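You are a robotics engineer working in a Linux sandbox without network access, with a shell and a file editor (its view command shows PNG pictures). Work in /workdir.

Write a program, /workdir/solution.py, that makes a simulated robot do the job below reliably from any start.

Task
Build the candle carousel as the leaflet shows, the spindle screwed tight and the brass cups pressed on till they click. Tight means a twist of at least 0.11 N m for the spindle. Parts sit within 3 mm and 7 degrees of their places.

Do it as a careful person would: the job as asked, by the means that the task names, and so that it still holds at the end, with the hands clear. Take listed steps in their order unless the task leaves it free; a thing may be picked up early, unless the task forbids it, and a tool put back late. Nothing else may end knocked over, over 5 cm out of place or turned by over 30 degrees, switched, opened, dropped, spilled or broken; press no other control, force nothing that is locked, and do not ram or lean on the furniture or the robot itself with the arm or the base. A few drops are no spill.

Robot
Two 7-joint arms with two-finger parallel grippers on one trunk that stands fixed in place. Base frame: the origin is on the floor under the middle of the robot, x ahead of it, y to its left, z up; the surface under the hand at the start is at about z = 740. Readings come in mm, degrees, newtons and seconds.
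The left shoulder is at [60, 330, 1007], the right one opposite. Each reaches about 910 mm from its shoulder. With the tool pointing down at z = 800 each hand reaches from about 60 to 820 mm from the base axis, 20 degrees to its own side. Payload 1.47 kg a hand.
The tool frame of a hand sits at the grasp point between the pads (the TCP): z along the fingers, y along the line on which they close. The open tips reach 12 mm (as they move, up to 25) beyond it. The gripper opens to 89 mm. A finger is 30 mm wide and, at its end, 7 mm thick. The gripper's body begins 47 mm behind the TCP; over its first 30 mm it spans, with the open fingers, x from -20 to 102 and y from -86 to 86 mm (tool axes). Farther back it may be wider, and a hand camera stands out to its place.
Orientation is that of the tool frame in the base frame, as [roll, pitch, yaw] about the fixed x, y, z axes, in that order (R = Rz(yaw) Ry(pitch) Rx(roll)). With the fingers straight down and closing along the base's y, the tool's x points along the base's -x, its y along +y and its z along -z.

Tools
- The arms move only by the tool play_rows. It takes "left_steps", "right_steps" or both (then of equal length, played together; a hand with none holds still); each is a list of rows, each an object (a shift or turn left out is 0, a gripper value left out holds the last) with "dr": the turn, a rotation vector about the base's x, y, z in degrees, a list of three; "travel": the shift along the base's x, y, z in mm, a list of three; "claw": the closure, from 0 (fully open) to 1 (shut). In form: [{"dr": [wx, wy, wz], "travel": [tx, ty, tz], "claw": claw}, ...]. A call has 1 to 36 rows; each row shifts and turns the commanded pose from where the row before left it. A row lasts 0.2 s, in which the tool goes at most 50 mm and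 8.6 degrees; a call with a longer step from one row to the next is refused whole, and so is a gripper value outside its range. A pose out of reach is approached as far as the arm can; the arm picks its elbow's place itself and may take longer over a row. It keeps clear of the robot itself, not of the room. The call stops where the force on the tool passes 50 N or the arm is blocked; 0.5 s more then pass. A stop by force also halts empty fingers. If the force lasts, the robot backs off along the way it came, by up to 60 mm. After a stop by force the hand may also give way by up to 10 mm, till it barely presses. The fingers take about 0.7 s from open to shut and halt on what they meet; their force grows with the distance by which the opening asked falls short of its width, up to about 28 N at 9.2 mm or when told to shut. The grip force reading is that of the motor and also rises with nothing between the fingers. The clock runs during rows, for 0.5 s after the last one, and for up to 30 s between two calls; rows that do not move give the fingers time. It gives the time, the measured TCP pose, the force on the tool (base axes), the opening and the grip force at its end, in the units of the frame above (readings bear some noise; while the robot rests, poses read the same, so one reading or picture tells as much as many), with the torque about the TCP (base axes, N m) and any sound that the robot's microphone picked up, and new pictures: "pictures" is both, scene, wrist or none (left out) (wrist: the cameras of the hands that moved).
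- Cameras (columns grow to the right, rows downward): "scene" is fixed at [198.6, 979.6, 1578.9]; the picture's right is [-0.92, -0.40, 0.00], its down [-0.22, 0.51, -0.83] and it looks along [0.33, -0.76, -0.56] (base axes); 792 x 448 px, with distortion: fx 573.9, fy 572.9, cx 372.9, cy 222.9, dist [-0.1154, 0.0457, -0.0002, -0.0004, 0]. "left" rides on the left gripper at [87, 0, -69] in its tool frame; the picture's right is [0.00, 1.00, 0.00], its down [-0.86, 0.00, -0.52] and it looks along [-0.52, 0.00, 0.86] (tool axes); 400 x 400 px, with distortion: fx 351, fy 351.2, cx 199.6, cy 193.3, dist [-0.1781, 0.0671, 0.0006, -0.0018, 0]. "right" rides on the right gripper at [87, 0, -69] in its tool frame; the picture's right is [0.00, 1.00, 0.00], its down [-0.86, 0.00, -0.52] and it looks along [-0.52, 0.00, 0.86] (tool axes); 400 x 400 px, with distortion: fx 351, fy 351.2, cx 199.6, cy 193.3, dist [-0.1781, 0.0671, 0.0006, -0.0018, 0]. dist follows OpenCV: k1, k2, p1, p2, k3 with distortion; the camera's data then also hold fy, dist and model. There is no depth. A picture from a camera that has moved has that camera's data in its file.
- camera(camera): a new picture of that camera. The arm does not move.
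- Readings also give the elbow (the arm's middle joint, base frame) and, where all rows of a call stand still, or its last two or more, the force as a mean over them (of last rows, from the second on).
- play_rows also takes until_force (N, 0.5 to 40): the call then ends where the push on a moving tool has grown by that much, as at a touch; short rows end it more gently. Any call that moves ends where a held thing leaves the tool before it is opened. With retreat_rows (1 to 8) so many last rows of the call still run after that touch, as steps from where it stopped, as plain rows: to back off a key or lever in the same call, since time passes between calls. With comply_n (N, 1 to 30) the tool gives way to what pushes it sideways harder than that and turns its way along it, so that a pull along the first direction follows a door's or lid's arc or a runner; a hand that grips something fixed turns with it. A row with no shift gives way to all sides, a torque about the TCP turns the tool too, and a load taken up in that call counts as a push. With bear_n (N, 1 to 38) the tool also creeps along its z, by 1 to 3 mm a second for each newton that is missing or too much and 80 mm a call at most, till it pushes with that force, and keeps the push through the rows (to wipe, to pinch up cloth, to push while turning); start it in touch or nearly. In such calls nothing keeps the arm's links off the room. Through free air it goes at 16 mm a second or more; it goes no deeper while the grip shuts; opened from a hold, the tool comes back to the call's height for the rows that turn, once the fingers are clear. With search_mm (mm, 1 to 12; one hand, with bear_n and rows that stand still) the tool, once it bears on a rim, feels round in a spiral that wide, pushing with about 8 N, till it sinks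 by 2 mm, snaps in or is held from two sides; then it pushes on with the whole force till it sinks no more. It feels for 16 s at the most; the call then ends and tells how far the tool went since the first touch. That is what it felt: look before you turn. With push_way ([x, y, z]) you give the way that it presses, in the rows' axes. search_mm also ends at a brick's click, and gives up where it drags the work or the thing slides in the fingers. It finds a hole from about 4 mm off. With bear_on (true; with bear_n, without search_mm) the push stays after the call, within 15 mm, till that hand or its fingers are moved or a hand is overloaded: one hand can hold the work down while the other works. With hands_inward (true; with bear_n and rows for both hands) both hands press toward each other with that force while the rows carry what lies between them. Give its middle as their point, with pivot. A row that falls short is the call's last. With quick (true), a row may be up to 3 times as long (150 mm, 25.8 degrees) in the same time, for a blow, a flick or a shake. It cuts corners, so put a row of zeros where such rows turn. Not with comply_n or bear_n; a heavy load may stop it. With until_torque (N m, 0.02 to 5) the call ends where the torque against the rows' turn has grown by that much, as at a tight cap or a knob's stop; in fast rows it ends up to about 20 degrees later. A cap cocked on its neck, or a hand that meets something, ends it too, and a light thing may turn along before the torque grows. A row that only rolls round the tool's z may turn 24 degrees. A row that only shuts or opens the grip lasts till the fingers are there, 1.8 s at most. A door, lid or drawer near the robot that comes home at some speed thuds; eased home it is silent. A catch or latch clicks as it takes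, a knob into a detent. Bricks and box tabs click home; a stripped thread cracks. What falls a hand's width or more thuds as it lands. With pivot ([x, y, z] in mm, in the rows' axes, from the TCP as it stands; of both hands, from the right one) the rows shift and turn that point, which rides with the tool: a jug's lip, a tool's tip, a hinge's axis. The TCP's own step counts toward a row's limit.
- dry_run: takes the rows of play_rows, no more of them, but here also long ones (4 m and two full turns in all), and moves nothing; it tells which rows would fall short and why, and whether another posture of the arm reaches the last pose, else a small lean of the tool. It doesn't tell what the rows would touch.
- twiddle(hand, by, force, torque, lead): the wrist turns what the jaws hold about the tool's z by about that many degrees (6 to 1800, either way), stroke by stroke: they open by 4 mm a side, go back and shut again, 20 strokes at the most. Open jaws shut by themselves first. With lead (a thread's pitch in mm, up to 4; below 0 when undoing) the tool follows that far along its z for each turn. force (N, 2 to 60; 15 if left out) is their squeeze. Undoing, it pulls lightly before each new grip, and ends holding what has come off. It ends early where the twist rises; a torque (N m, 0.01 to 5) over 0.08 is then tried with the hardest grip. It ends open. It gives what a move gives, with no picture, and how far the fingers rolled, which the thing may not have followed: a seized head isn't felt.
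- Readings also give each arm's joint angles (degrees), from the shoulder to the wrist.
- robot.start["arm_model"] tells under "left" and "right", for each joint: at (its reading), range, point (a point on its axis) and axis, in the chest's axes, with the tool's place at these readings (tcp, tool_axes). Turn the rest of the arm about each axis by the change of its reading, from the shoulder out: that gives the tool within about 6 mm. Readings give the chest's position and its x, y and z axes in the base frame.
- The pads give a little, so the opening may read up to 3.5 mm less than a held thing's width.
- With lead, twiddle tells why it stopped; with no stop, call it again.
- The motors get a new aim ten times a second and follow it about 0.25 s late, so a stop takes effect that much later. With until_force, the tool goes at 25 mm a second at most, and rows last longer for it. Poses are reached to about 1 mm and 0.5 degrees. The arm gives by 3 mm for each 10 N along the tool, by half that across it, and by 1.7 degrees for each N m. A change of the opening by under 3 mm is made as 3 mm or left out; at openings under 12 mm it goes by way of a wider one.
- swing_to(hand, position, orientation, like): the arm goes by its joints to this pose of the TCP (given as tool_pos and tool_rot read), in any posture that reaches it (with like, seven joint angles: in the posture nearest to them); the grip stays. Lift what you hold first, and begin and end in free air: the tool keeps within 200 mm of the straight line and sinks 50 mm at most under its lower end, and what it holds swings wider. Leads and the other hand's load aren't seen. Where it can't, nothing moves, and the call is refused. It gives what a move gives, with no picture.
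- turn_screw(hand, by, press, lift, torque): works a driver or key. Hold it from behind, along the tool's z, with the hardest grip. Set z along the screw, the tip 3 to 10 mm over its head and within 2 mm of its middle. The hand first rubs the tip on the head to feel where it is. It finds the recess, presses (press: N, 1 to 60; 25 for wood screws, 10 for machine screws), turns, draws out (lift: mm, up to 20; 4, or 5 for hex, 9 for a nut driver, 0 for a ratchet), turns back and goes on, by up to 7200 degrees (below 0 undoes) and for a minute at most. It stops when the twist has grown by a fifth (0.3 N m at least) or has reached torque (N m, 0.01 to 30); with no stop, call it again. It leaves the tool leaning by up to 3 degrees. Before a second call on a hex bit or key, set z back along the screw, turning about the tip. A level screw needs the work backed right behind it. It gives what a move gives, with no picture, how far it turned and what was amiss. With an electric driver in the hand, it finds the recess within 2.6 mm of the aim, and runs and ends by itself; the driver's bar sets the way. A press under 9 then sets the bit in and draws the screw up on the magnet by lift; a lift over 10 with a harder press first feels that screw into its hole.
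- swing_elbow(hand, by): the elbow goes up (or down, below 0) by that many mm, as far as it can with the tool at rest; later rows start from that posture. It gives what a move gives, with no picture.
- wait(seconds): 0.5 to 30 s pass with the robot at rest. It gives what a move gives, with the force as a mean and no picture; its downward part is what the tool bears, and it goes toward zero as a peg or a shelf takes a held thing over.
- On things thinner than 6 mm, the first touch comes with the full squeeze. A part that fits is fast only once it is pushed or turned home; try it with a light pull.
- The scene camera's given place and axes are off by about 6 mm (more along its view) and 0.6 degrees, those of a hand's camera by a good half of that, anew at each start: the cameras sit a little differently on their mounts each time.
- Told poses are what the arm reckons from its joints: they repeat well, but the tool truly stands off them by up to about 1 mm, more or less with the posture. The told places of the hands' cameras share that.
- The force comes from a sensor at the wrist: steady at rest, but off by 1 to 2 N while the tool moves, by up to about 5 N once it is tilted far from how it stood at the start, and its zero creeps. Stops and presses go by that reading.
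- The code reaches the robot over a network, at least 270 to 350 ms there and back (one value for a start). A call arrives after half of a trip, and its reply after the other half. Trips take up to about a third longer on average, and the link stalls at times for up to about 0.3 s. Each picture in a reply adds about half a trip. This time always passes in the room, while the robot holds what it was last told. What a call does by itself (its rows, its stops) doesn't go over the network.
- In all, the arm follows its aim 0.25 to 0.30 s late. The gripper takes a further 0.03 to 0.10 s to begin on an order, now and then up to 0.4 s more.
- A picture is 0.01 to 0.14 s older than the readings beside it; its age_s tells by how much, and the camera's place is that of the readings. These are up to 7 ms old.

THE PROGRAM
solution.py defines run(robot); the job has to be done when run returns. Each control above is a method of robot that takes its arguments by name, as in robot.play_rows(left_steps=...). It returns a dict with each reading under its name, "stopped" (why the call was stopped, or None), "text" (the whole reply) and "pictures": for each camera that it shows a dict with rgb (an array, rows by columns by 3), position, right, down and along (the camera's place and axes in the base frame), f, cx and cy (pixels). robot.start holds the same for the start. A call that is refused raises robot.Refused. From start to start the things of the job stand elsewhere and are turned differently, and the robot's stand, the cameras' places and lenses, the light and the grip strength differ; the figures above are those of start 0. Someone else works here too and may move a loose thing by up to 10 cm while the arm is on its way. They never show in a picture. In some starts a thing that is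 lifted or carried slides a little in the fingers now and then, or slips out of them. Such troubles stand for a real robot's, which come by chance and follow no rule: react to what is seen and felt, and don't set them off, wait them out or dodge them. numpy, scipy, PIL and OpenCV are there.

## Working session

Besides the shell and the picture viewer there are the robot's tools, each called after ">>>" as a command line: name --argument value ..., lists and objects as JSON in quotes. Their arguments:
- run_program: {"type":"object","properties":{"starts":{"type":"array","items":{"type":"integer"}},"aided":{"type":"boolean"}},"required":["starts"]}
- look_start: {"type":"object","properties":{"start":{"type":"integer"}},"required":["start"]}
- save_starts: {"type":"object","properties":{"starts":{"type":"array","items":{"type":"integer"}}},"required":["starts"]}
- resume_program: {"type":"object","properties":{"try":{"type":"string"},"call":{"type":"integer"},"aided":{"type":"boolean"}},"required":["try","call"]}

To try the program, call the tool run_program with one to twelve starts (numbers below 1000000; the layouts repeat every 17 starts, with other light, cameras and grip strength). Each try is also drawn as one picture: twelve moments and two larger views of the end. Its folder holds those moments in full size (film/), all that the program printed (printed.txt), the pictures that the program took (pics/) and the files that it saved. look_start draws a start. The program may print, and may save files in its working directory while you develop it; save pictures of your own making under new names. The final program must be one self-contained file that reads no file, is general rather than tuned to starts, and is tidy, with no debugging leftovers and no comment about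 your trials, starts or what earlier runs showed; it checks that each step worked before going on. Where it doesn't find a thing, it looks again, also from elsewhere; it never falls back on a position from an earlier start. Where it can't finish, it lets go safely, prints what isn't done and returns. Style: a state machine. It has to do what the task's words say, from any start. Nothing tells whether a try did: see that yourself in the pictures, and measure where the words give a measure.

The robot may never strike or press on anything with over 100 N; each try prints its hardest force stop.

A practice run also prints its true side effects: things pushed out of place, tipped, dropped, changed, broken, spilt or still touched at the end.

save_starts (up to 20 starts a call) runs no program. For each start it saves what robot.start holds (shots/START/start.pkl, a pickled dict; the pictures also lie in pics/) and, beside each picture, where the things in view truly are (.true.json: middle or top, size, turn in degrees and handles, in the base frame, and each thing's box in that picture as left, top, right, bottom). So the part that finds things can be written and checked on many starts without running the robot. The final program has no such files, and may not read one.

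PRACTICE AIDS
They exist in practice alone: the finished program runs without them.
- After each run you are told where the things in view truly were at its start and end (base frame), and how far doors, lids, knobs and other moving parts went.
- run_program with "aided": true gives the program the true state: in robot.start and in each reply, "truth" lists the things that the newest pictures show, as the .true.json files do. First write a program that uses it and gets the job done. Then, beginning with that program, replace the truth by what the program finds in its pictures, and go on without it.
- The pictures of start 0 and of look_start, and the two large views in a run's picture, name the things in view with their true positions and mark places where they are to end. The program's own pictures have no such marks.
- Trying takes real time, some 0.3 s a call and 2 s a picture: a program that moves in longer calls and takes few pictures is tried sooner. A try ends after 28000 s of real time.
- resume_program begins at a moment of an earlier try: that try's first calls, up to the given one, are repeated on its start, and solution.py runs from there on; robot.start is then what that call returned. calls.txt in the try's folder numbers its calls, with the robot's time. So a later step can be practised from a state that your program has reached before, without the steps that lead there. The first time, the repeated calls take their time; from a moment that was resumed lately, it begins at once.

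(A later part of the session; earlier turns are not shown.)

```bash
cd /workdir/dev; cat m6_job.py
```

```text
# ---------------------------------------------------------------- the job, as a state machine

HOVER, THREAD = 14.0, 6.0
PATIENCE, MOST_STATES = 70, 700


class Job:
    """Each state is a method that does its part, checks it, and returns the next state."""

    def __init__(self, robot):
        self.cell = Cell(robot)
        self.eyes = Eyes(self.cell)
        self.thing = self.seat = None
        self.views, self.spots, self.setbacks, self.doubtful = [], [], [], []
        self.surveys = self.effort = self.to_turn = 0
        self.base_placed = self.tight = self.inspected = False

    def run(self, state):
        for _ in range(MOST_STATES):
            if not state or self.effort > PATIENCE:
                break
            dbg_state(self, state)
            self.effort += 1
            try:
                state = state()
            except (Trouble, ArithmeticError, LookupError, ValueError) as trouble:
                dbg("TROUBLE", __import__("traceback").format_exc(-2))
                print(f"{state.__name__}: {trouble}")
                state = self.recover
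        self.finish()

    @property
    def base(self):
        return self.cell.all_of(BASE)[0]

    def mounted(self, kind):
        return [thing for thing in self.cell.all_of(kind) if thing.host]

    def open_seats(self):
        """The kind of part and the seats (host, offset) of the leaflet's first unfinished step."""
        hubs = self.mounted(HUB)
        steps = [(SPINDLE, [(self.base, pose(EZ * BASE_TOP))]),
                 (CUP, [(self.base, pose(stud)) for stud in STUDS]),
                 (CANDLE, [(cup, pose(EZ * CUP_FLOOR)) for cup in self.mounted(CUP)]),
                 (HUB, [(spindle, pose(EZ * HUB_SEAT)) for spindle in self.mounted(SPINDLE)]),
                 (VANE, [(hub, slot) for hub in hubs for slot in SLOTS[0::2]]),
                 (VANE, [(hub, slot) for hub in hubs for slot in SLOTS[1::2]])]
        for kind, seats in steps:
            seats = [(host, offset) for host, offset in seats
                     if not any(t.host is host and norm(t.offset[:3, 3] - offset[:3, 3]) < 12 for t in self.mounted(kind))]
            if seats:
                return kind, seats
        return None, []

    def base_spots(self):
        """Places for the base as (cost, pose): in reach of both hands, with room round it, above all to the vanes."""
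        base, cell = self.base, self.cell
        grid = np.r_[np.mgrid[370:600:15, -150:240:15, TABLE:TABLE + 1].reshape(3, -1).T, [base.pose[:3, 3]]]
        costs = sum(0.004 * np.maximum(0, norm(grid[:, :2] - shoulder[:2]) - 560) ** 2 for shoulder in SHOULDER.values())
        costs += 6 * (norm(grid - base.pose[:3, 3]) > 1) + 0.002 * np.maximum(0, 400 - grid[:, 0]) ** 2
        for cloud, wanted in [(t.cloud, 230 if t.kind is VANE else 140) for t in cell.things if t is not base] + [(cell.room.cloud, 120)]:
            gap = cKDTree(cloud[:, :2]).query(grid[:, :2])[0]
            costs += 0.002 * np.maximum(0, wanted - gap) ** 2 + 1000 * (gap < 97)
        return [(costs[k], pose(grid[k], base.pose[:3, :3])) for k in np.argsort(costs)[:6]]

    def planner(self):
        if self.thing.kind is BASE:
            return Planner(self.cell, self.thing, self.spots)
        return Planner(self.cell, self.thing, [(0, host.pose @ offset) for host, offset in self.open_seats()[1]])

    # ---- getting to know the workplace

    def orient(self):
        cell = self.cell
        views = [cell.view_of(name, picture) for name, picture in cell.reading["pictures"].items()]
        elsewhere = [200, 320, 60]
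        while not self.eyes.find_room(views):
            if not elsewhere:
                raise Trouble("the racks are not to be seen")
            views += self.eyes.look_at("left", [640, elsewhere.pop(0), TABLE], (430,), (56, 48), lambda sight: abs(heading(sight)))
        return self.survey

    def survey(self):
        cell = self.cell
        if any(thing.hand for thing in cell.things):
            return self.put_down
        self.views = self.eyes.survey((0, 40, -40)[self.surveys % 3])
        self.surveys += 1
        if not cell.things:
            cell.things = [Thing(CANDLE, cell.room.pose @ pose(hole)) for hole in Room.HOLES]
        self.eyes.take_stock(self.views, np.array([600, 0]), 900)
        if not cell.all_of(BASE):
            raise Trouble("the base is not to be seen")
        cell.floor = TABLE + 55
        return self.calibrate if cell.doubt > 1 else self.choose

    def calibrate(self):
        cell = self.cell
        self.eyes.calibrate(self.base)
        for view in self.views:
            view.place(cell.mounts[view.name])
            view.doubt = 1.5
        racks = Body(Room.RACKS, cell.room.pose, LEVEL)
        fit([racks], self.views, cell.shapes()[:-1])
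        dbg("room", racks.pose[:3, 3], heading(racks.pose[:, 0]), racks.support, racks.count)
        if racks.good(0.5, 60):
            cell.room = Room(racks.pose)
        self.eyes.take_stock(self.views, np.array([600, 0]), 900)
        return self.choose

    # ---- fetching a part

    def choose(self):
        cell = self.cell
        if any(thing.hand for thing in cell.things):
            return self.bring
        if not self.base_placed:
            self.spots, self.thing = self.base_spots(), self.base
            dbg("base spots", [(c, T[:2, 3]) for c, T in self.spots[:3]])
            if norm(self.spots[0][1][:3, 3] - self.base.pose[:3, 3]) > 1:
                return self.locate
            self.base_placed = True
        if self.doubtful:
            self.thing = self.doubtful.pop(0)
            return self.check_seat if self.thing.host else self.choose
        if self.mounted(SPINDLE) and not self.tight:
            return self.screw_in if self.to_turn > 0 else self.tighten
        kind, seats = self.open_seats()
        if not kind:
            return None if self.inspected else self.inspect
        loose = [thing for thing in cell.all_of(kind) if thing.loose]
        if not loose:
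            return self.search_carousel
        self.thing = min(loose, key=lambda thing: norm(thing.spot - self.base.spot) + 300 * len(self.failed_on(thing)))
        return self.locate

    def failed_on(self, thing):
        return [grasp for spot, grasp in self.setbacks if norm(spot - thing.spot) < 25]

    def locate(self):
        kind, spot = self.thing.kind, self.thing.spot
        self.views = self.eyes.look_round(marks_of(self.thing), (230, 280) if kind.reach < 80 else (290, 250), [self.thing])
        seen = [thing for thing in self.eyes.take_stock(self.views, spot, 150) if thing.kind is kind]
        if not seen:
            self.cell.things = [thing for thing in self.cell.things if thing is not self.thing or kind is BASE]
            return self.search_carousel if norm((spot - self.base.spot)[:2]) < 200 else self.survey
        self.thing = min(seen, key=lambda thing: norm(thing.spot - spot))
        return self.pick if norm(self.thing.spot - spot) < 40 else self.locate

    def search_carousel(self):
        """Look whether a part that is missing has fallen onto the carousel."""
        cell, kind = self.cell, self.open_seats()[0]
        if not kind or len(cell.all_of(kind)) >= KIT[kind]:
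            return self.survey
        self.views = self.look_over(STEEP, 3)
        if not self.eyes.track_base(self.base, self.views):
            return self.survey
        self.thing = self.eyes.discover_aloft(kind, self.base, self.views)
        return self.pick if self.thing else self.survey

    def pick(self):
        cell, thing = self.cell, self.thing
        stance = self.planner().pick(self.failed_on(thing))
        self.setbacks.append((thing.spot, stance and stance.grasp))
        if not stance or len(self.failed_on(thing)) % 4 == 0:
            return self.tug
        hand, grasp, self.inspected = stance.hand, stance.grasp, False
        dbg("pick", hand, thing.kind.grasps.index(grasp), stance.cost, stance.q, stance.tool[:3, 2])
        cell.park(OTHER[hand])
        cell.set_opening(hand, grasp.opening)
        cell.go(hand, stance.back)
        view = cell.look(hand)
        evidence = [Evidence(view, cell.shapes([thing]))]
        body = self.eyes.refit(thing, self.views + [view], evidence, view)
        dbg("  before", body.support, body.count, body.match, apart(body.pose, thing.pose))
        part = like(thing.kind, body.pose, stance.part)
        if not body.good() or body.match < 0.4 or norm(put(part, thing.kind.anchor) - thing.spot) > 5 or apart(part, stance.part)[1] > 15:
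            return self.locate
        cell.close_on(hand, grasp, part @ grasp.tool)
        thing.rest, thing.hand, thing.grasp, self.seat = part[:3, :3], hand, grasp, self.seat_under(thing)
        thing.in_hand = grasp.in_hand if not np.allclose(grasp.in_hand @ grasp.tool, np.eye(4)) else inv(cell.tool(hand)) @ part
        if self.seat:
            return self.mount
        dbg("  slide", stance.slide)
        if stance.slide.any():
            cell.move(hand, shifted(cell.tool(hand), stance.slide + EZ * 2), 4)
        cell.move(hand, shifted(cell.tool(hand), EZ * 25), 5)
        return self.bring

    def tug(self):
        """With no proper grasp to be had, pinch the part anyhow and pull it to a better place."""
        cell, thing = self.cell, self.thing
        stance = self.planner().tug()
        if not stance:
            raise Trouble(f"there is no getting at a {thing.kind.name} as it lies")
        hand = stance.hand
        dbg("tug", hand, stance.cost, stance.grasp.width, stance.slide, stance.tool[:3, 3], stance.tool[:3, 2], stance.q)
        cell.park(OTHER[hand])
        cell.set_opening(hand, stance.grasp.opening)
        cell.go(hand, stance.back)
        cell.reach_in(hand, stance.grasp, stance.tool)
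        dbg("  pinched", cell.opening(hand), cell.force(hand))
        cell.glide(hand, shifted(cell.tool(hand), EZ * 3))
        cell.glide(hand, shifted(cell.tool(hand), stance.slide), 5, until_force=8)
        dbg("  tugged", cell.tool(hand)[:3, 3] - stance.tool[:3, 3], cell.opening(hand), cell.force(hand))
        if cell.opening(hand) > 0.6:
            thing.pose = shifted(thing.pose, (cell.tool(hand) - stance.tool)[:3, 3] * [1, 1, 0])
        else:
            cell.unrest += 1
        cell.disengage(hand)
        return self.choose

    def seat_under(self, thing):
        """The open seat that a part has entered part of the way, if any."""
        kind, seats = self.open_seats()
        for host, offset in seats if thing.kind is kind else ():
            seat = host.pose @ offset
            foot = put(inv(seat) @ thing.pose, kind.foot) - kind.foot
            if norm(foot[:2]) < 4 and abs(foot[2]) < kind.depth - 2 and apart(like(kind, thing.pose, seat), seat)[1] < 10:
                return host, offset
        return None

    def hand_over(self):
        cell, thing, giver = self.cell, self.thing, self.thing.hand
        meeting = self.planner().meeting()
        if not meeting:
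            return self.put_down
        taker, grasp = OTHER[giver], meeting.onward.grasp
        dbg("meeting", meeting.cost, meeting.tool[:3, 3], meeting.tool[:3, 2], meeting.onward.tool[:3, 2], meeting.q, meeting.onward.q)
        cell.park(taker)
        cell.go(giver, meeting.q)
        planned = meeting.onward.tool @ grasp.in_hand
        wish = lambda sight: 0.01 * (angle(sight, meeting.onward.tool[:3, 2]) - 70) ** 2
        views = [cell.look(giver)] + self.eyes.look_at(taker, marks_of(thing), (240, 290), STEEP + (20, 5), wish, [thing])
        self.eyes.measure_held(thing, views, views[0])
        tool = like(thing.kind, thing.pose, planned) @ grasp.tool
        back = follow(taker, meeting.onward.back, drawn_back(tool))
        if back is None or not self.hands_fit(giver, grasp, tool):
            return self.hand_over
        cell.set_opening(taker, grasp.opening)
        cell.go(taker, back, False)
        views.append(cell.look(taker))
        body = self.eyes.held_body(thing, views, views[-1])
        part = like(thing.kind, body.pose, planned)
        if not self.hands_fit(giver, grasp, part @ grasp.tool):
            return self.hand_over
        cell.close_on(taker, grasp, part @ grasp.tool)
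        thing.hand, thing.grasp, thing.in_hand = taker, grasp, inv(cell.tool(taker)) @ part
        cell.disengage(giver)
        return self.bring

    def hands_fit(self, giver, grasp, tool):
        return box_gap(grasp.boxes, put(inv(tool) @ self.cell.tool(giver), box_points(self.thing.grasp.boxes))) > 4

    def put_down(self):
        """Lay the held part on a free spot: upright if it can stand, or else as it lay before."""
        cell, thing, hand = self.cell, self.thing, self.thing.hand
        stance = self.planner().resting(hand, thing.grasp, thing.in_hand, [thing.rest, *thing.kind.rests[::25]])
        if not stance:
            raise Trouble(f"no place to lay the {thing.kind.name} down")
        self.set_down(stance)
        return self.locate

    def set_down(self, stance):
        cell, hand = self.cell, self.thing.hand
        above = follow(hand, stance.q, shifted(stance.tool, EZ * HOVER))
        cell.go(hand, stance.q if above is None else above)
        cell.glide(hand, shifted(stance.tool, EZ * -3), 2, until_force=4)
        dbg("  lowered", cell.tool(hand)[2, 3] - stance.tool[2, 3], cell.force(hand))
        self.thing.hand = None
        cell.disengage(hand)

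    # ---- mounting it

    def bring(self):
        cell, thing, hand = self.cell, self.thing, self.thing.hand
        planner = self.planner()
        stance = thing.grasp.fitting and planner.placing(hand, thing.grasp, thing.in_hand, planner.goals, cell.joints(hand))
        if not stance:
            return self.hand_over
        dbg("bring", stance.cost, stance.q, stance.tool[:3, 2])
        if thing.kind is BASE:
            self.set_down(stance)
            self.base_placed = True
            return self.inspect
        above = follow(hand, stance.q, shifted(stance.tool, EZ * (thing.kind.depth + HOVER + 22 * (thing.kind is VANE))))
        if above is None:
            return self.hand_over
        cell.park(OTHER[hand])
        cell.go(hand, above)
        self.seat = min(self.open_seats()[1], key=lambda seat: norm((seat[0].pose @ seat[1] - stance.part)[:3, 3]))
        return self.aim

    def goal_tool(self, height=0.0):
        """The tool's pose with the held part at a height over its seat."""
        host, offset = self.seat
        return like(self.thing.kind, host.pose @ offset @ pose(EZ * height), self.thing.pose) @ inv(self.thing.in_hand)

    def aim(self):
        """Bring the part's foot square over its seat, by the hand's own camera and the other's from the side."""
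        cell, thing, hand, host = self.cell, self.thing, self.thing.hand, self.seat[0]
        foot = put(host.pose @ self.seat[1], thing.kind.foot) + EZ * thing.kind.depth
        marks = foot + np.outer((26, 18, 8, 0, -4), EZ)
        own = cell.tool(hand)[:3, :3] @ LENS[:3, 2]
        wish = lambda sight: 25 * (unit(sight[:2]) @ unit(own[:2])) ** 2
        side = self.eyes.look_at(OTHER[hand], marks, (230, 280), SHALLOW, wish, [thing, host])
        if not side:
            raise Trouble(f"the {OTHER[hand]} camera gets no view of the seat")
        for leeway in (1, 1, 1.3, 1.7, 2.5):
            views = [cell.look(hand)] + (side or [cell.look(OTHER[hand])])
            side = []
            if not self.eyes.measure_held(thing, views, views[0], host):
                raise Trouble(f"the {host.kind.name} doesn't show below the {thing.kind.name}")
            hover = self.goal_tool(thing.kind.depth + HOVER)
            miss, twist = put(hover @ thing.in_hand, thing.kind.foot) - put(thing.pose, thing.kind.foot), apart(hover, cell.tool(hand))[1]
            dbg("  aim", miss, twist)
            if norm(miss[:2]) > 15 or twist > 12:
                return self.bring
            cell.move(hand, hover, 4, 0.3)
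            dbg("  moved", (cell.tool(hand) - hover)[:3, 3])
            if norm(miss) < 1.5 * leeway and twist < max(1.5, 80 / thing.kind.reach) * leeway:
                cell.move(hand, self.goal_tool(thing.kind.depth + 5), 4, 0.3)
                return self.mount
        raise Trouble(f"the {thing.kind.name} doesn't come to rest over its seat")

    def height(self):
        """How far the held part is above its seat."""
        return (self.cell.tool(self.thing.hand) - self.goal_tool())[2, 3]

    def mount(self):
        cell, thing, hand, kind = self.cell, self.thing, self.thing.hand, self.thing.kind
        zero, cell.sounds = cell.force(hand), []
        stop = cell.glide(hand, self.goal_tool(-6), 2, until_force=4)
        dbg("  touch", bool(stop), self.height(), cell.force(hand), zero)
        clearance = {SPINDLE: THREAD + 2.5, CUP: 4.0}.get(kind, 3.5)
        if self.height() > max(clearance, kind.depth - 6):
            cell.play(hand, [{}] * 2, bear_n=6, search_mm=4, push_way=[0, 0, -1])
            dbg("  search", self.height(), cell.force(hand), cell.reading["text"][:400])
        if kind is SPINDLE:
            home = self.height() < clearance and self.catch_thread()
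        elif kind is CUP:
            home = self.push(zero, (10, 16, 22, 28, 34, 39, 43, 46, 48, 48) if self.height() < clearance else ())
        else:
            self.push(zero, (5, 8) if self.height() > 0.5 else ())
            home = self.height() < clearance
        if not home:
            cell.move(hand, self.goal_tool(kind.depth + HOVER), 4)
            raise Trouble(f"the {kind.name} doesn't go home")
        if kind is VANE and len(self.mounted(VANE)) == KIT[VANE] - 1:
            hub = self.seat[0]
            self.eyes.reseat(hub, turned(hub.pose, align(hub.pose[:3, 2], EZ), put(hub.pose, EZ * HUB.depth)))
            cell.glide(hand, self.goal_tool(), 1)
        thing.hand, (thing.host, thing.offset) = None, self.seat
        self.effort, cell.unrest, self.setbacks, self.doubtful = 0, 0, [], [thing]
        cell.disengage(hand)
        views = [cell.look(h) for h in HANDS]
        dbg("  truth", [(t["name"], t["centre"], t["tilt"]) for t in cell.reading.get("truth", []) if norm(np.array(t["centre"])[:2] - self.base.spot[:2]) < 130])
        if kind is not VANE:
            self.eyes.track_base(self.base, views)
        if kind is CUP or self.eyes.sits(thing, views):
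            self.doubtful = []
        return self.choose

    def push(self, zero, forces):
        """Press the part down harder and harder till it clicks, and ease off again. Tells whether it clicked."""
        cell, hand = self.cell, self.thing.hand
        clicked = False
        for force in forces:
            cell.press(hand, force, zero)
            dbg("  press", force, self.height(), cell.force(hand) - zero, np.array(cell.reading[hand + "_ft_torque"]))
            clicked = any("snap" in sound or "click" in sound for sound in cell.sounds)
            if clicked:
                break
        for _ in range(4):
            if cell.press(hand, 0, zero) < 4:
                break
        return clicked

    def catch_thread(self):
        """Turn the spindle back as far as the wrist goes, then forward, pressing lightly."""
        cell, hand = self.cell, self.thing.hand
        pivot = (self.thing.pose - cell.tool(hand))[:3, 3].tolist()
        back = round((cell.joints(hand)[6] * MIRROR[hand][6] + 120) / 8)
        for rows in ([{"dr": [0, 0, 8]}] * back, [{"dr": [0, 0, -8]}] * 31):
            stop = cell.play(hand, rows, bear_n=4, pivot=pivot)
            dbg("  thread", stop, self.height(), cell.force(hand), cell.joints(hand))
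        self.to_turn = 360 * THREAD
        return True

    # ---- screwing the spindle down

    def grip_collar(self):
        """Take the spindle's collar from above with the handier hand; returns the hand and its pose."""
        cell, spindle = self.cell, self.mounted(SPINDLE)[0]
        grasp, lift = next(g for g in SPINDLE.grasps if g.fitting), EZ * (BASE_TOP + 2)
        middle, before = np.array([0, 0, 0, 120, 0, 70, 0]), self.base.pose[:3, 3]
        planner = Planner(cell, spindle, [(0, shifted(self.base.pose, lift))])
        stance = min(filter(None, (planner.placing(h, grasp, grasp.in_hand, planner.goals, middle) for h in HANDS)), key=lambda s: s.cost)
        hand = stance.hand
        cell.park(OTHER[hand])
        cell.set_opening(hand, grasp.opening)
        cell.go(hand, stance.back)
        view = cell.look(hand)
        if not self.eyes.track_base(self.base, [view], view) or norm(self.base.pose[:3, 3] - before) > 20:
            raise Trouble("the base is not where it was")
        tool = shifted(stance.tool, self.base.pose[:3, 3] - before)
        dbg("  collar", hand, stance.q, tool[:3, 3] - stance.tool[:3, 3])
        cell.close_on(hand, grasp, tool)
        return hand, tool

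    def screw_in(self):
        cell = self.cell
        hand, tool = self.grip_collar()
        while self.to_turn > 30:
            reply = cell.call("twiddle", hand=hand, by=min(self.to_turn, 720), force=15, lead=1.0)
            self.to_turn -= max(90, reply["fingers rolled"])
            dbg("  twiddle", self.to_turn, reply["stopped"], cell.tool(hand)[:3, 3] - tool[:3, 3])
            axes = cell.tool(hand)[:3, :3]
            cell.move(hand, pose(tool[:3, 3], align(axes[:, 2], -EZ) @ axes), 5, 0.5)
        self.to_turn = 0
        cell.disengage(hand)
        return self.tighten

    def tighten(self):
        """Turn on in small steps, bearing down so that the base holds, till the wrist reads enough twist."""
        cell = self.cell
        hand, _ = self.grip_collar()
        zero, twists = cell.reading[hand + "_ft_torque"][2], []
        while not self.tight and len(twists) < 24:
            cell.play(hand, [{"dr": [0, 0, -1.2]}] * 4, bear_n=13 + min(len(twists) // 2, 6))
            twists.append(cell.reading[hand + "_ft_torque"][2] - zero)
            self.tight = len(twists) > 1 and min(twists[-2:]) > 0.165
        dbg("  twists", zero, twists)
        self.to_turn = 0 if self.tight else 500
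        cell.disengage(hand)
        return self.inspect

    # ---- checking the work, and getting out of trouble

    def look_over(self, elevations, count=2):
        """Pictures of the whole carousel from several sides."""
        parts = [thing for thing in self.cell.things if thing.host]
        marks = np.concatenate([marks_of(thing)[::3] for thing in parts] + [marks_of(self.base)])
        ranges = (380, 430) if self.mounted(HUB) else (290, 340)
        return self.eyes.look_round(marks, ranges, parts + [self.base], elevations, count)

    def inspect(self):
        """Look the carousel over; parts that don't clearly sit in their places get a closer look."""
        parts = [thing for thing in self.cell.things if thing.host]
        views = self.look_over(SIDEWAYS if self.mounted(HUB) else STEEP)
        if not self.eyes.track_base(self.base, views):
            return self.survey
        fast = [CUP] + [SPINDLE] * self.tight
        self.doubtful = [thing for thing in parts if thing.kind not in fast and not self.eyes.sits(thing, views)]
        self.inspected = True
        return self.choose

    def check_seat(self):
        thing = self.thing
        self.views = self.eyes.look_round(marks_of(thing), (230, 280), [thing], SIDEWAYS)
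        if self.eyes.sits(thing, self.views):
            return self.choose
        body, off, twist = self.eyes.seated_body(thing, self.views, LOOSE)
        if body.good(0.7, 30) and body.match > 0.5 and (off > 3.5 or twist > 7) and thing.kind is not SPINDLE:
            if not any(other.host is thing for other in self.cell.things):
                print(f"a {thing.kind.name} sits {off:.0f} mm and {twist:.0f} degrees off: it is set anew")
                thing.host, thing.pose = None, body.pose
                return self.pick
        elif body.match < 0.1 and body.in_sight > 100:
            print(f"a {thing.kind.name} is missing from its place")
            for other in [other for other in self.cell.things if other.host is thing] + [thing]:
                other.lose()
            return self.locate
        return self.choose

    def recover(self):
        cell = self.cell
        cell.unrest += 1
        for hand in HANDS:
            if cell.load(hand):
                cell.set_opening(hand, 0)
            else:
                cell.disengage(hand)
        if not cell.room:
            return self.orient
        return self.inspect if cell.all_of(BASE) and cell.doubt <= 1 else self.survey

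    def finish(self):
        """Empty and clear the hands, and say what isn't done."""
        cell = self.cell
        for hand in HANDS:
            with contextlib.suppress(Trouble):
                if cell.load(hand):
                    self.put_down()
            with contextlib.suppress(Trouble):
                cell.disengage(hand)
        for hand in HANDS:
            with contextlib.suppress(Trouble):
                cell.park(hand)
        undone = [f"{count - len(self.mounted(kind))} {kind.name}(s) not mounted" for kind, count in KIT.items()
                  if kind is not BASE and len(self.mounted(kind)) < count] + ["spindle not tight"] * (not self.tight)
        print("Not done: " + ", ".join(undone) if undone else "The carousel is built.")


def run(robot):
    job = Job(robot)
    job.run(job.orient)
```

```bash
cd /workdir/dev; cat m0_head.py m1a_solid.py m1b_parts.py
```

```text
"""Builds the candle carousel: base, spindle, cups, candles, hub and six vanes, in the leaflet's order."""
import contextlib
import copy
import heapq
import itertools
import math

import cv2
import numpy as np
from scipy.sparse.csgraph import dijkstra
from scipy.spatial import ConvexHull, cKDTree
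from scipy.spatial.transform import Rotation

# ---------------------------------------------------------------- geometry

EX, EY, EZ = np.eye(3)
TABLE = 740.0
HANDS = ("left", "right")
OTHER = {"left": "right", "right": "left"}
DOWN = np.diag([-1.0, 1.0, -1.0])


def norm(v, axis=-1):
    return np.linalg.norm(v, axis=axis)


def unit(v):
    v = np.asarray(v, float)
    return v / np.maximum(norm(v), 1e-9)[..., None]


def turn(vector):
    """Rotation matrix of a rotation vector in degrees."""
    return Rotation.from_rotvec(np.asarray(vector, float), degrees=True).as_matrix()


def turn_of(matrix):
    return Rotation.from_matrix(matrix).as_rotvec(degrees=True)


def rot_about(axis, degrees):
    a, i, j = np.radians(degrees), (axis + 1) % 3, (axis + 2) % 3
    R = np.zeros(np.shape(a) + (3, 3))
    R[..., axis, axis] = 1
    R[..., i, i], R[..., j, j], R[..., j, i], R[..., i, j] = np.cos(a), np.cos(a), np.sin(a), -np.sin(a)
    return R


def rot_y(degrees):
    return rot_about(1, degrees)


def rot_z(degrees):
    return rot_about(2, degrees)


def angle(a, b):
    return np.degrees(np.arccos(np.clip((unit(a) * unit(b)).sum(-1), -1, 1)))


def heading(v):
    return math.degrees(math.atan2(v[1], v[0]))


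def wrap(degrees, period=360):
    return (degrees + period / 2) % period - period / 2


def align(a, b):
    """Smallest rotation that takes direction a to direction b."""
    axis = np.cross(a, b)
    if norm(axis) < 1e-9:
        axis = np.cross(a, [0.3, 0.5, 0.8])
    return turn(unit(axis) * angle(a, b))


def pose(position=(0, 0, 0), rotation=None):
    T = np.eye(4)
    T[:3, 3] = position
    if rotation is not None:
        T[:3, :3] = rotation
    return T


def inv(T):
    return np.linalg.inv(T)


def put(T, points):
    return np.asarray(points, float) @ T[:3, :3].T + T[:3, 3]


def shifted(T, by):
    return pose(by) @ T


def turned(T, rotation, about):
    return pose(about - rotation @ about, rotation) @ T


def apart(A, B):
    """Distance (mm) and turn (degrees) between two poses."""
    return norm(A[:3, 3] - B[:3, 3]), norm(turn_of(A[:3, :3] @ B[:3, :3].T))


# ---------------------------------------------------------------- shapes of the parts and of the hand

GREY, WOOD, WALNUT, RED, GOLD, BLACK = range(6)


class Solid:
    """A convex piece of one material. Only the outlines of crisp pieces are matched to pictures."""

    def __init__(self, corners, material, crisp=True):
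        self.corners, self.material, self.crisp = np.asarray(corners, float), material, crisp
        self.hull = ConvexHull(self.corners)
        self.planes = np.unique(self.hull.equations.round(5), axis=0)
        self.middle = self.corners.mean(0)
        self.radius = norm(self.corners - self.middle).max()

    def placed(self, T):
        return Solid(put(T, self.corners), self.material, self.crisp)

    def distance(self, points):
        """Distance of points from the piece (at least); below zero inside."""
        return (points @ self.planes[:, :3].T + self.planes[:, 3]).max(-1)

    def cast(self, eye, rays):
        depth = np.full(len(rays), np.inf)
        close = np.flatnonzero(norm(np.cross(rays, self.middle - eye)) < self.radius * norm(rays))
        closing = rays[close] @ self.planes[:, :3].T
        reach = -(self.planes[:, :3] @ eye + self.planes[:, 3]) / np.where(closing == 0, 1e-12, closing)
        enter = np.where(closing < 0, reach, 0).max(1)
        leave = np.where(closing >= 0, reach, np.inf).min(1)
        depth[close] = np.where(enter < leave, enter, np.inf)
        return depth


def box(xs, ys, zs, material=BLACK, crisp=True):
    return Solid(list(itertools.product(xs, ys, zs)), material, crisp)


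def lathe(profile, material, at=(0, 0, 0), crisp=True):
    """A convex turned piece from (radius, height) pairs."""
    a = np.linspace(0, 2 * np.pi, 64 if max(profile)[0] > 30 else 28, endpoint=False)
    rings = [np.c_[r * np.cos(a), r * np.sin(a), np.full(len(a), z)] for r, z in profile]
    return Solid(np.concatenate(rings) + at, material, crisp)


def cast(eye, shapes, rays):
    """Depth, material and solid number of what each ray meets first among (solids, pose) shapes."""
    depth = np.full(len(rays), np.inf)
    material = np.full(len(rays), GREY)
    number = np.full(len(rays), -1)
    if not len(rays):
        return depth, material, number
    count, ahead = itertools.count(), unit(unit(rays).mean(0))
    widest = angle(rays, ahead).max()
    for solids, T in shapes:
        origin, local = (eye - T[:3, 3]) @ T[:3, :3], rays @ T[:3, :3]
        sights = np.array([solid.middle for solid in solids]) - origin
        sizes = np.array([solid.radius for solid in solids]) / norm(sights)
        spans = np.degrees(np.arcsin(np.minimum(sizes, 1)))
        in_sight = (sizes >= 1) | (angle(sights, ahead @ T[:3, :3]) < widest + spans)
        for solid, wanted, index in zip(solids, in_sight, count):
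            if wanted:
                hit = solid.cast(origin, local)
                nearer = hit < depth
                depth[nearer], material[nearer], number[nearer] = hit[nearer], solid.material, index
    return depth, material, number
def skin(solids, spacing):
    """Evenly spread surface points: position, normal, material and the area each stands for."""
    rng = np.random.default_rng(0)
    out = []
    for solid in solids:
        faces = solid.corners[solid.hull.simplices]
        areas = norm(np.cross(faces[:, 1] - faces[:, 0], faces[:, 2] - faces[:, 0])) / 2
        count = max(6, int(areas.sum() / spacing ** 2))
        face = rng.choice(len(faces), 12 * count, p=areas / areas.sum())
        points = np.einsum("nk,nkj->nj", rng.dirichlet([1, 1, 1], len(face)), faces[face])
        normals = solid.hull.equations[face, :3]
        where, chosen, gap = np.c_[points, normals * spacing], [0], np.inf
        for _ in range(count - 1):
            gap = np.minimum(gap, norm(where - where[chosen[-1]]))
            chosen.append(gap.argmax())
        rows = np.c_[points, normals, np.full((len(face), 2), [solid.material, areas.sum() / count])][chosen]
        for other in solids:
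            if other is not solid:
                rows = rows[other.distance(rows[:, :3]) > 0.01]
        out.append(rows)
    return np.concatenate(out)


def cloud_of(solids, spacing):
    points = np.concatenate([s.corners for s in solids] + [skin(solids, spacing)[:, :3]])
    return points[np.sort(np.unique((points / (0.5 * spacing)).round(), axis=0, return_index=True)[1])]


def tip_reach(opening):
    """How far the finger tips stand beyond the TCP."""
    return math.sqrt(56.9 ** 2 - (min(opening, 89) / 2 - 8.3) ** 2) - 31.5


def hand_boxes(inner, outer):
    """Middles and half sizes of boxes that hold the hand at all openings from inner to outer."""
    near, far, tip, back = inner / 2, outer / 2, max(tip_reach(inner), tip_reach(outer)), tip_reach(outer)
    spans = [((-31, 31), (-56, 56), (-100, -44)), ((-41, 41), (-56, 56), (-165, -100)),
             ((-61, -28), (-20, 20), (-124, -80)), ((69, 116), (-19, 19), (-104, -61)),
             ((35, 90), (-9, 9), (-130, -88))]
    for s in (-1, 1):
        spans += [((-15.3, 15.3), (s * near, s * (far + 7.3)), (back - 45, tip)),
                  ((-9, 9), (s * near, s * (far + 13.5)), (back - 45, tip - 4)),
                  ((-17, 17), (s * near, s * (far + 21)), (-47, tip - 37)),
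                  ((-9, 9), (s * near, s * (57 + 0.75 * far)), (-55 - 0.85 * far, tip - 56))]
    spans = np.array(spans, float)
    return spans.mean(2), np.ptp(spans, axis=2) / 2


def box_corners(boxes):
    return (boxes[0][:, None] + boxes[1][:, None] * np.array(list(itertools.product((-1, 1), repeat=3)))).reshape(-1, 3)


def box_points(boxes):
    """Points along all edges of the boxes."""
    out = []
    for middle, half in zip(*boxes):
        marks = np.array(list(itertools.product(*(np.linspace(-1, 1, int(h / 3.5) + 2) for h in half))))
        out.append(middle + half * marks[(abs(marks) == 1).sum(1) >= 2])
    return np.concatenate(out)


def box_gap(boxes, points):
    """Least distance from any of the points to the boxes; below zero inside."""
    if not len(points):
        return np.inf
    beyond = abs(points[:, None] - boxes[0]) - boxes[1]
    deepest = beyond.max(2).min()
    return deepest if deepest < 0 else math.sqrt((np.maximum(beyond, 0) ** 2).sum(2).min())


def hand_solids(opening):
    """The hand as cameras see it; its pads are exact enough to tell a camera's place on its mount."""
    tip, y = tip_reach(opening), opening / 2
    solids = []
    for s in (-1, 1):
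        edge = [(15.4, tip - 45), (15.4, tip - 1.2), (14.2, tip)]
        solids += [Solid([(a * x, s * (y + t), z) for a in (-1, 1) for t in (0.4, 7.35) for x, z in edge], BLACK),
                   box((-10, 10), (s * (y + 5), s * (y + 15)), (tip - 45, tip - 3), crisp=False),
                   box((-17, 17), (s * (y + 1), s * (y + 24)), (-50, tip - 34), crisp=False),
                   box((-9, 9), (s * (y + 10), s * (57 + 0.7 * y)), (-55 - 0.8 * y, tip - 52), crisp=False)]
    return solids + [box((-32, 32), (-55, 55), (-250, -46), crisp=False)]


LENS = pose((87, 0, -69), Rotation.from_matrix([[0, -0.855, -0.519], [1, 0, 0], [0, -0.519, 0.855]]).as_matrix())
LENS_BOX = [box((72, 112), (-15, 15), (-100, -64), crisp=False)]


class Grasp:
    """A pose of the tool in a part's frame. A fitting grasp is one with which the part can be mounted."""

    def __init__(self, tool, width, cost, fitting, play=12):
        self.tool, self.in_hand, self.width, self.cost, self.fitting = tool, inv(tool), width, cost, fitting
        self.opening = width + play
        self.boxes = hand_boxes(width, self.opening)


def pinches(spot, closing, down, width, depth, leans, cost=0.0, fitting=True, lean_cost=0.0):
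    """Grasps that come along 'down', leant about the closing line, and reach 'depth' past the spot."""
    across = np.cross(closing, down)
    for lean, flip in itertools.product(leans, (1, -1)):
        axes = turn(closing * lean) @ np.array([across, closing, down]).T
        side = -1 if lean > 0 else 1
        corner = spot + down * depth + across * side * (15 - abs(lean) / 3) * (width > 0)
        tcp = corner - axes @ [15 * side, 0, tip_reach(width)]
        yield Grasp(pose(tcp, axes * [flip, flip, 1]), width, cost + lean_cost * abs(lean), fitting)


def askew(grasp, spot, rotation, cost):
    """The same grasp with the tool turned off square: the closing pads bring a light part into line."""
    play = 12 + 0.55 * norm(turn_of(rotation))
    other = Grasp(turned(grasp.tool, rotation, spot), grasp.width, grasp.cost + cost, False, play)
    other.in_hand = grasp.in_hand
    return other


def narrow(grasp):
    """The same grasp with the fingers opened less, for tight places."""
    return Grasp(grasp.tool, grasp.width, grasp.cost + 12, grasp.fitting, 6)


def directions(count):
    k = np.arange(count) + 0.5
    z = 1 - 2 * k / count
    return np.c_[np.sqrt(1 - z * z) * np.cos(2.39996 * k), np.sqrt(1 - z * z) * np.sin(2.39996 * k), z]


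def all_round(attitudes, step):
    return np.array([rot_z(a) @ attitude for attitude in attitudes for a in np.arange(0, 360, step)])


class Kind:
    """A sort of part: its shape, the material and point it is found by, how it may rest and be held,
    how deep its foot goes onto or into its host, and the half turn after which it looks much the same."""

    def __init__(self, name, solids, key, anchor, rests, grasps, depth, foot=(0, 0, 0), turned_part=True, grain=4.0,
                 twin=None):
        self.name, self.solids, self.key, self.rests, self.round = name, solids, key, np.array(rests), turned_part
        self.twin = twin
        self.anchor, self.foot, self.depth = np.array(anchor, float), np.array(foot, float), depth
        self.stands = name in ("base", "cup", "hub")
        self.cloud = cloud_of(solids, grain)
        self.hull = self.cloud[ConvexHull(self.cloud).vertices]
        self.reach = norm(self.hull - self.anchor).max()
        self.skin = skin(solids, math.sqrt(sum(s.hull.area for s in solids) / 130))
        self.spins = [pose(rotation=rot_z(a)) for a in range(0, 360, 20)] if turned_part else [np.eye(4)]
        self.grasps = [grasp for grasp in grasps
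                       if box_gap(hand_boxes(grasp.opening - 11, grasp.opening), put(inv(grasp.tool), self.cloud)) > 0]
        for grasp in self.grasps:
            end_on = angle(put(grasp.tool, LENS[:3, 3]) - self.foot, EZ)
            grasp.cost += 0.8 * max(0.0, 26 - float(end_on)) * grasp.fitting


BASE_TOP, STUD_CIRCLE, CUP_FLOOR, PIN_FOOT, HUB_SEAT = 22.0, 55.0, 9.5, 157.0, 168.3
HUB_TOP, SLOT_INNER, SLOT_DEPTH, TAB = 44.0, 22.0, 17.5, 21.6
STUDS = [rot_z(a) @ EX * STUD_CIRCLE + EZ * BASE_TOP for a in (0, 120, 240)]
SLOTS = [pose(rotation=rot_z(a)) @ pose((SLOT_INNER, 0, HUB_TOP - SLOT_DEPTH + TAB)) for a in range(0, 360, 60)]
UPRIGHT, OVERTURNED = np.eye(3), rot_y(180)
PITCH, FLAT = turn(EX * 30.15), [rot_y(-10) @ turn(EX * a) for a in (-90, 90)]


def base_kind():
    solids = [lathe([(84.7, 4), (84.7, 15.9), (78.5, BASE_TOP)], WALNUT),
              lathe([(2.9, BASE_TOP), (2.9, 31.8), (1.9, 33)], GOLD)]
    solids += [lathe([(2.3, 0), (2.3, 4.5), (1.3, 5.5)], GOLD, stud) for stud in STUDS]
    solids.append(lathe([(70, 0), (70, 4)], BLACK, crisp=False))
    grasps = pinches(EZ * 28, EY, -EZ, 6, 4, (0, 15, 30, 45), lean_cost=0.2)
    return Kind("base", solids, WALNUT, (0, 0, BASE_TOP), [UPRIGHT], grasps, 0, grain=6)


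def spindle_kind():
    solids = [lathe([(15.8, 0), (15.8, 13), (7, 22.2)], WOOD), lathe([(6.9, 22.2), (6.9, 125.5)], WOOD),
              lathe([(6.9, 125.5), (12.8, 130), (12.8, 146), (6.8, 151)], WOOD),
              lathe([(6.8, 151), (6.8, PIN_FOOT)], WOOD),
              lathe([(2.2, PIN_FOOT), (2.2, 188), (1, 190)], GOLD)]
    grasps = []
    for height, cost in ((65, 0), (45, 2), (85, 3)):
        grasps += pinches(EZ * height, EY, EX, 14, 9, (0, 20, -20, 40, -40), cost, False, 0.05)
    for height, width, depth in ((38, 14, 4), (70, 14, 4), (108, 14, 4), (6, 32, 5), (138, 26, 5)):
        grasps += pinches(EZ * height, EY, EX, width, depth, (0, 25, -25, 50, -50), 15, False, 0.05)
    grasps += [narrow(grasp) for grasp in grasps] + list(pinches(EZ * 138, EY, -EZ, 26, 10, (0,)))
    return Kind("spindle", solids, WOOD, (0, 0, 75), [UPRIGHT, *all_round([rot_y(91.3)], 6)], grasps, 11)


def cup_kind():
    solids = [lathe([(18, 0), (18.9, 1.5), (18.9, 9)], GOLD), lathe([(11.4, 9), (11.4, 24)], GOLD)]
    grasps = [*pinches(EZ * 17, EY, -EZ, 23, 7, (0, 10, 20, 30, 40, 50, 65), lean_cost=0.15),
              *pinches(EZ * 17, EY, -EZ, 23, 7, (80, 90), 12, fitting=False),
              *pinches(EZ * 4, EY, -EZ, 38, 2, (0, 20, 40), 15, fitting=False),
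              *pinches(EZ * 4, EY, EZ, 38, 4, (0, 20, 40, 60, 80), 10, fitting=False)]
    rests = [UPRIGHT, OVERTURNED, *all_round([rot_y(116), rot_y(90)], 20)]
    return Kind("cup", solids, GOLD, (0, 0, 10), rests, grasps, 5.5, grain=3)


def candle_kind():
    solids = [lathe([(6.9, 0), (6.9, 57.5), (2.7, 64.5)], GOLD)]
    grasps = [*pinches(EZ * 45, EY, -EZ, 14, 13, (0, 10, 20, 30, 45), lean_cost=0.1),
              *pinches(EZ * 43, EY, EX, 14, 5, (50, 35, 20), 6),
              *pinches(EZ * 14, EY, EX, 14, 5, (0, -20, -40, 20), 8, fitting=False),
              *pinches(EZ * 43, EY, EX, 14, 5, (0, -25), 8, fitting=False),
              *pinches(EZ * 31, EY, EX, 14, 3, (0, 25, -25), 20, fitting=False),
              *pinches(EZ * 32, EZ, EX, 66, 3, (0, 25, -25), 40, fitting=False)]
    grasps += [narrow(grasp) for grasp in grasps]
    rests = [UPRIGHT, *all_round([rot_y(90)], 12)]
    twin = pose(EZ * 62, OVERTURNED)
    return Kind("candle", solids, GOLD, (0, 0, 35), rests, grasps, 24 - CUP_FLOOR, grain=3, twin=twin)


def hub_kind():
    solids = [lathe([(46.9, 21.8), (47.9, 22.8), (47.9, HUB_TOP - 1), (46.9, HUB_TOP)], WOOD),
              lathe([(8.9, HUB_TOP), (8.9, 59.6), (4.5, 64)], RED), lathe([(15.5, 0), (15.5, 21.8)], WOOD, crisp=False)]
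    grasps = [*pinches(EZ * 53, EY, -EZ, 18, 7, (0, 15, 30, 45, 60), lean_cost=0.2),
              *pinches(EZ * 12, EY, EZ, 30, 7, (0, 25, 50, 70), 12, fitting=False),
              *pinches(EZ * 33 - EX * 36, EZ, EX, 22, 10, (0, 30), 15, fitting=False)]
    rests = [UPRIGHT, *all_round([rot_y(a) for a in (35, 90, 155)], 20)]
    twin = pose(EZ * (21.8 + HUB_TOP), OVERTURNED)
    return Kind("hub", solids, WOOD, (0, 0, 35), rests, grasps, 190 - HUB_SEAT, grain=5, twin=twin)


def vane_kind():
    blade = [(x, s * w, t) for x, w in ((32, 7.9), (83.4, 18.8), (92.5, 8.9)) for s in (-1, 1) for t in (-1.1, 1.1)]
    solids = [box((0, 35.6), (-1.9, 1.9), (0, 21.7), WOOD), box((0, 19.8), (-1.9, 1.9), (-TAB, 0), WOOD),
              Solid(np.array(blade) @ PITCH.T + EZ * 12.9, RED)]
    grasps = list(pinches(np.array([13.0, 0, 12]), EY, -EZ, 4, 9, (0, 15, 30, -15, -30), lean_cost=0.1))
    edge, face = PITCH[:, 1], PITCH[:, 2]
    by_faces = ((72, 6, 0), (72, 0, 3), (60, 3, 4), (80, 2, 4), (80, -6, 8))
    for side, (x, depth, cost) in itertools.product((1, -1), by_faces):
        spot = np.array([x, 0, 12.9])
        for grasp in pinches(spot, face, edge * side, 2.2, depth, range(-75, 76, 15), cost, False, 0.04):
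            grasps.append(grasp)
            if x == 72 or depth < 0:
                grasps += [askew(grasp, spot, turn(grasp.tool[:3, axis] * a), 0.5 * abs(a))
                           for axis, a in itertools.product((0, 2), (-30, -15, 15, 30))]
    leans = (15, -15, 30, -30, 45, -45, 55, -55)
    by_edges = [((37, 0, 10.85), EZ, 21.7, 3.6, (0,), 20), ((29, 0, 10.85), EZ, 21.7, 3.6, leans, 22),
                ((14, 0, 0), EZ, 43.3, 2.4, (0,) + leans, 28), ((9.9, 0, -11), EX, 19.8, 2.0, (0,) + leans, 28)]
    for (spot, closing, width, depth, leans, cost), down in itertools.product(by_edges, (EY, -EY)):
        spot, tilts = np.array(spot), [(turn(np.cross(closing, down) * a), 0.5 * abs(a)) for a in (-20, -10, 10, 20)]
        for grasp in pinches(spot, closing, down, width, depth, leans, cost, False, 0.3 if depth < 3 else 0.04):
            grasps += [grasp, narrow(grasp)] + [askew(grasp, spot, *tilt) for tilt in tilts]
    rests = all_round(FLAT + [UPRIGHT] + [rot_y(-10) @ turn(EX * a) for a in (60, -60, 120, -120)], 15)
    twin = pose(EZ * 24, turn(EX * 180))
    return Kind("vane", solids, RED, (65, 0, 12.9), rests, grasps, SLOT_DEPTH, (10, 0, -TAB), False, 3, twin)


BASE, SPINDLE, CUP, CANDLE, HUB, VANE = base_kind(), spindle_kind(), cup_kind(), candle_kind(), hub_kind(), vane_kind()
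KIT = {BASE: 1, CANDLE: 3, HUB: 1, VANE: 6, SPINDLE: 1, CUP: 3}


# ---------------------------------------------------------------- the workplace, measured from the candle rack


class Room:
    """The bolted racks, and the walls, leaflets and other kit that the arms have to keep off."""

    RACKS = [box((-15.8, 15.8), (-67.5, 67.5), (0, 22), WOOD), box((106.5, 141.5), (-585, -295), (0, 23.4), WOOD)]
    LEAFLETS = [Solid([(x, y, z) for y in ys for x, z in ((188, 0), (366, 270), (385, 0))], GREY, False)
                for ys in ((-368, 58), (333, 770))]
    OTHER_KIT = [box((62, 100), (178, 340), (0, 48), GREY, False), box((72, 90), (186, 330), (0, 165), GREY, False),
                 box((-128, 0), (243, 350), (0, 24), GREY, False), box((-150, 160), (385, 800), (0, 130), GREY, False)]
    RIGHT_WALL, BACK_WALL = -750.0, 388.0
    HOLES = [(0, y, 5) for y in (-50, 0, 50)]

    def __init__(self, T):
        self.pose = T
        self.cloud = put(T, cloud_of(self.RACKS, 5))

    def gap(self, points):
        """Distance of each point from walls, leaflets and the other kit."""
        local = put(inv(self.pose), points)
        gaps = [local[..., 1] - self.RIGHT_WALL, self.BACK_WALL - local[..., 0]]
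        return np.min(gaps + [solid.distance(local) for solid in self.LEAFLETS + self.OTHER_KIT], axis=0)

    def screens(self):
        return [(self.RACKS + self.LEAFLETS + self.OTHER_KIT, self.pose)]
```

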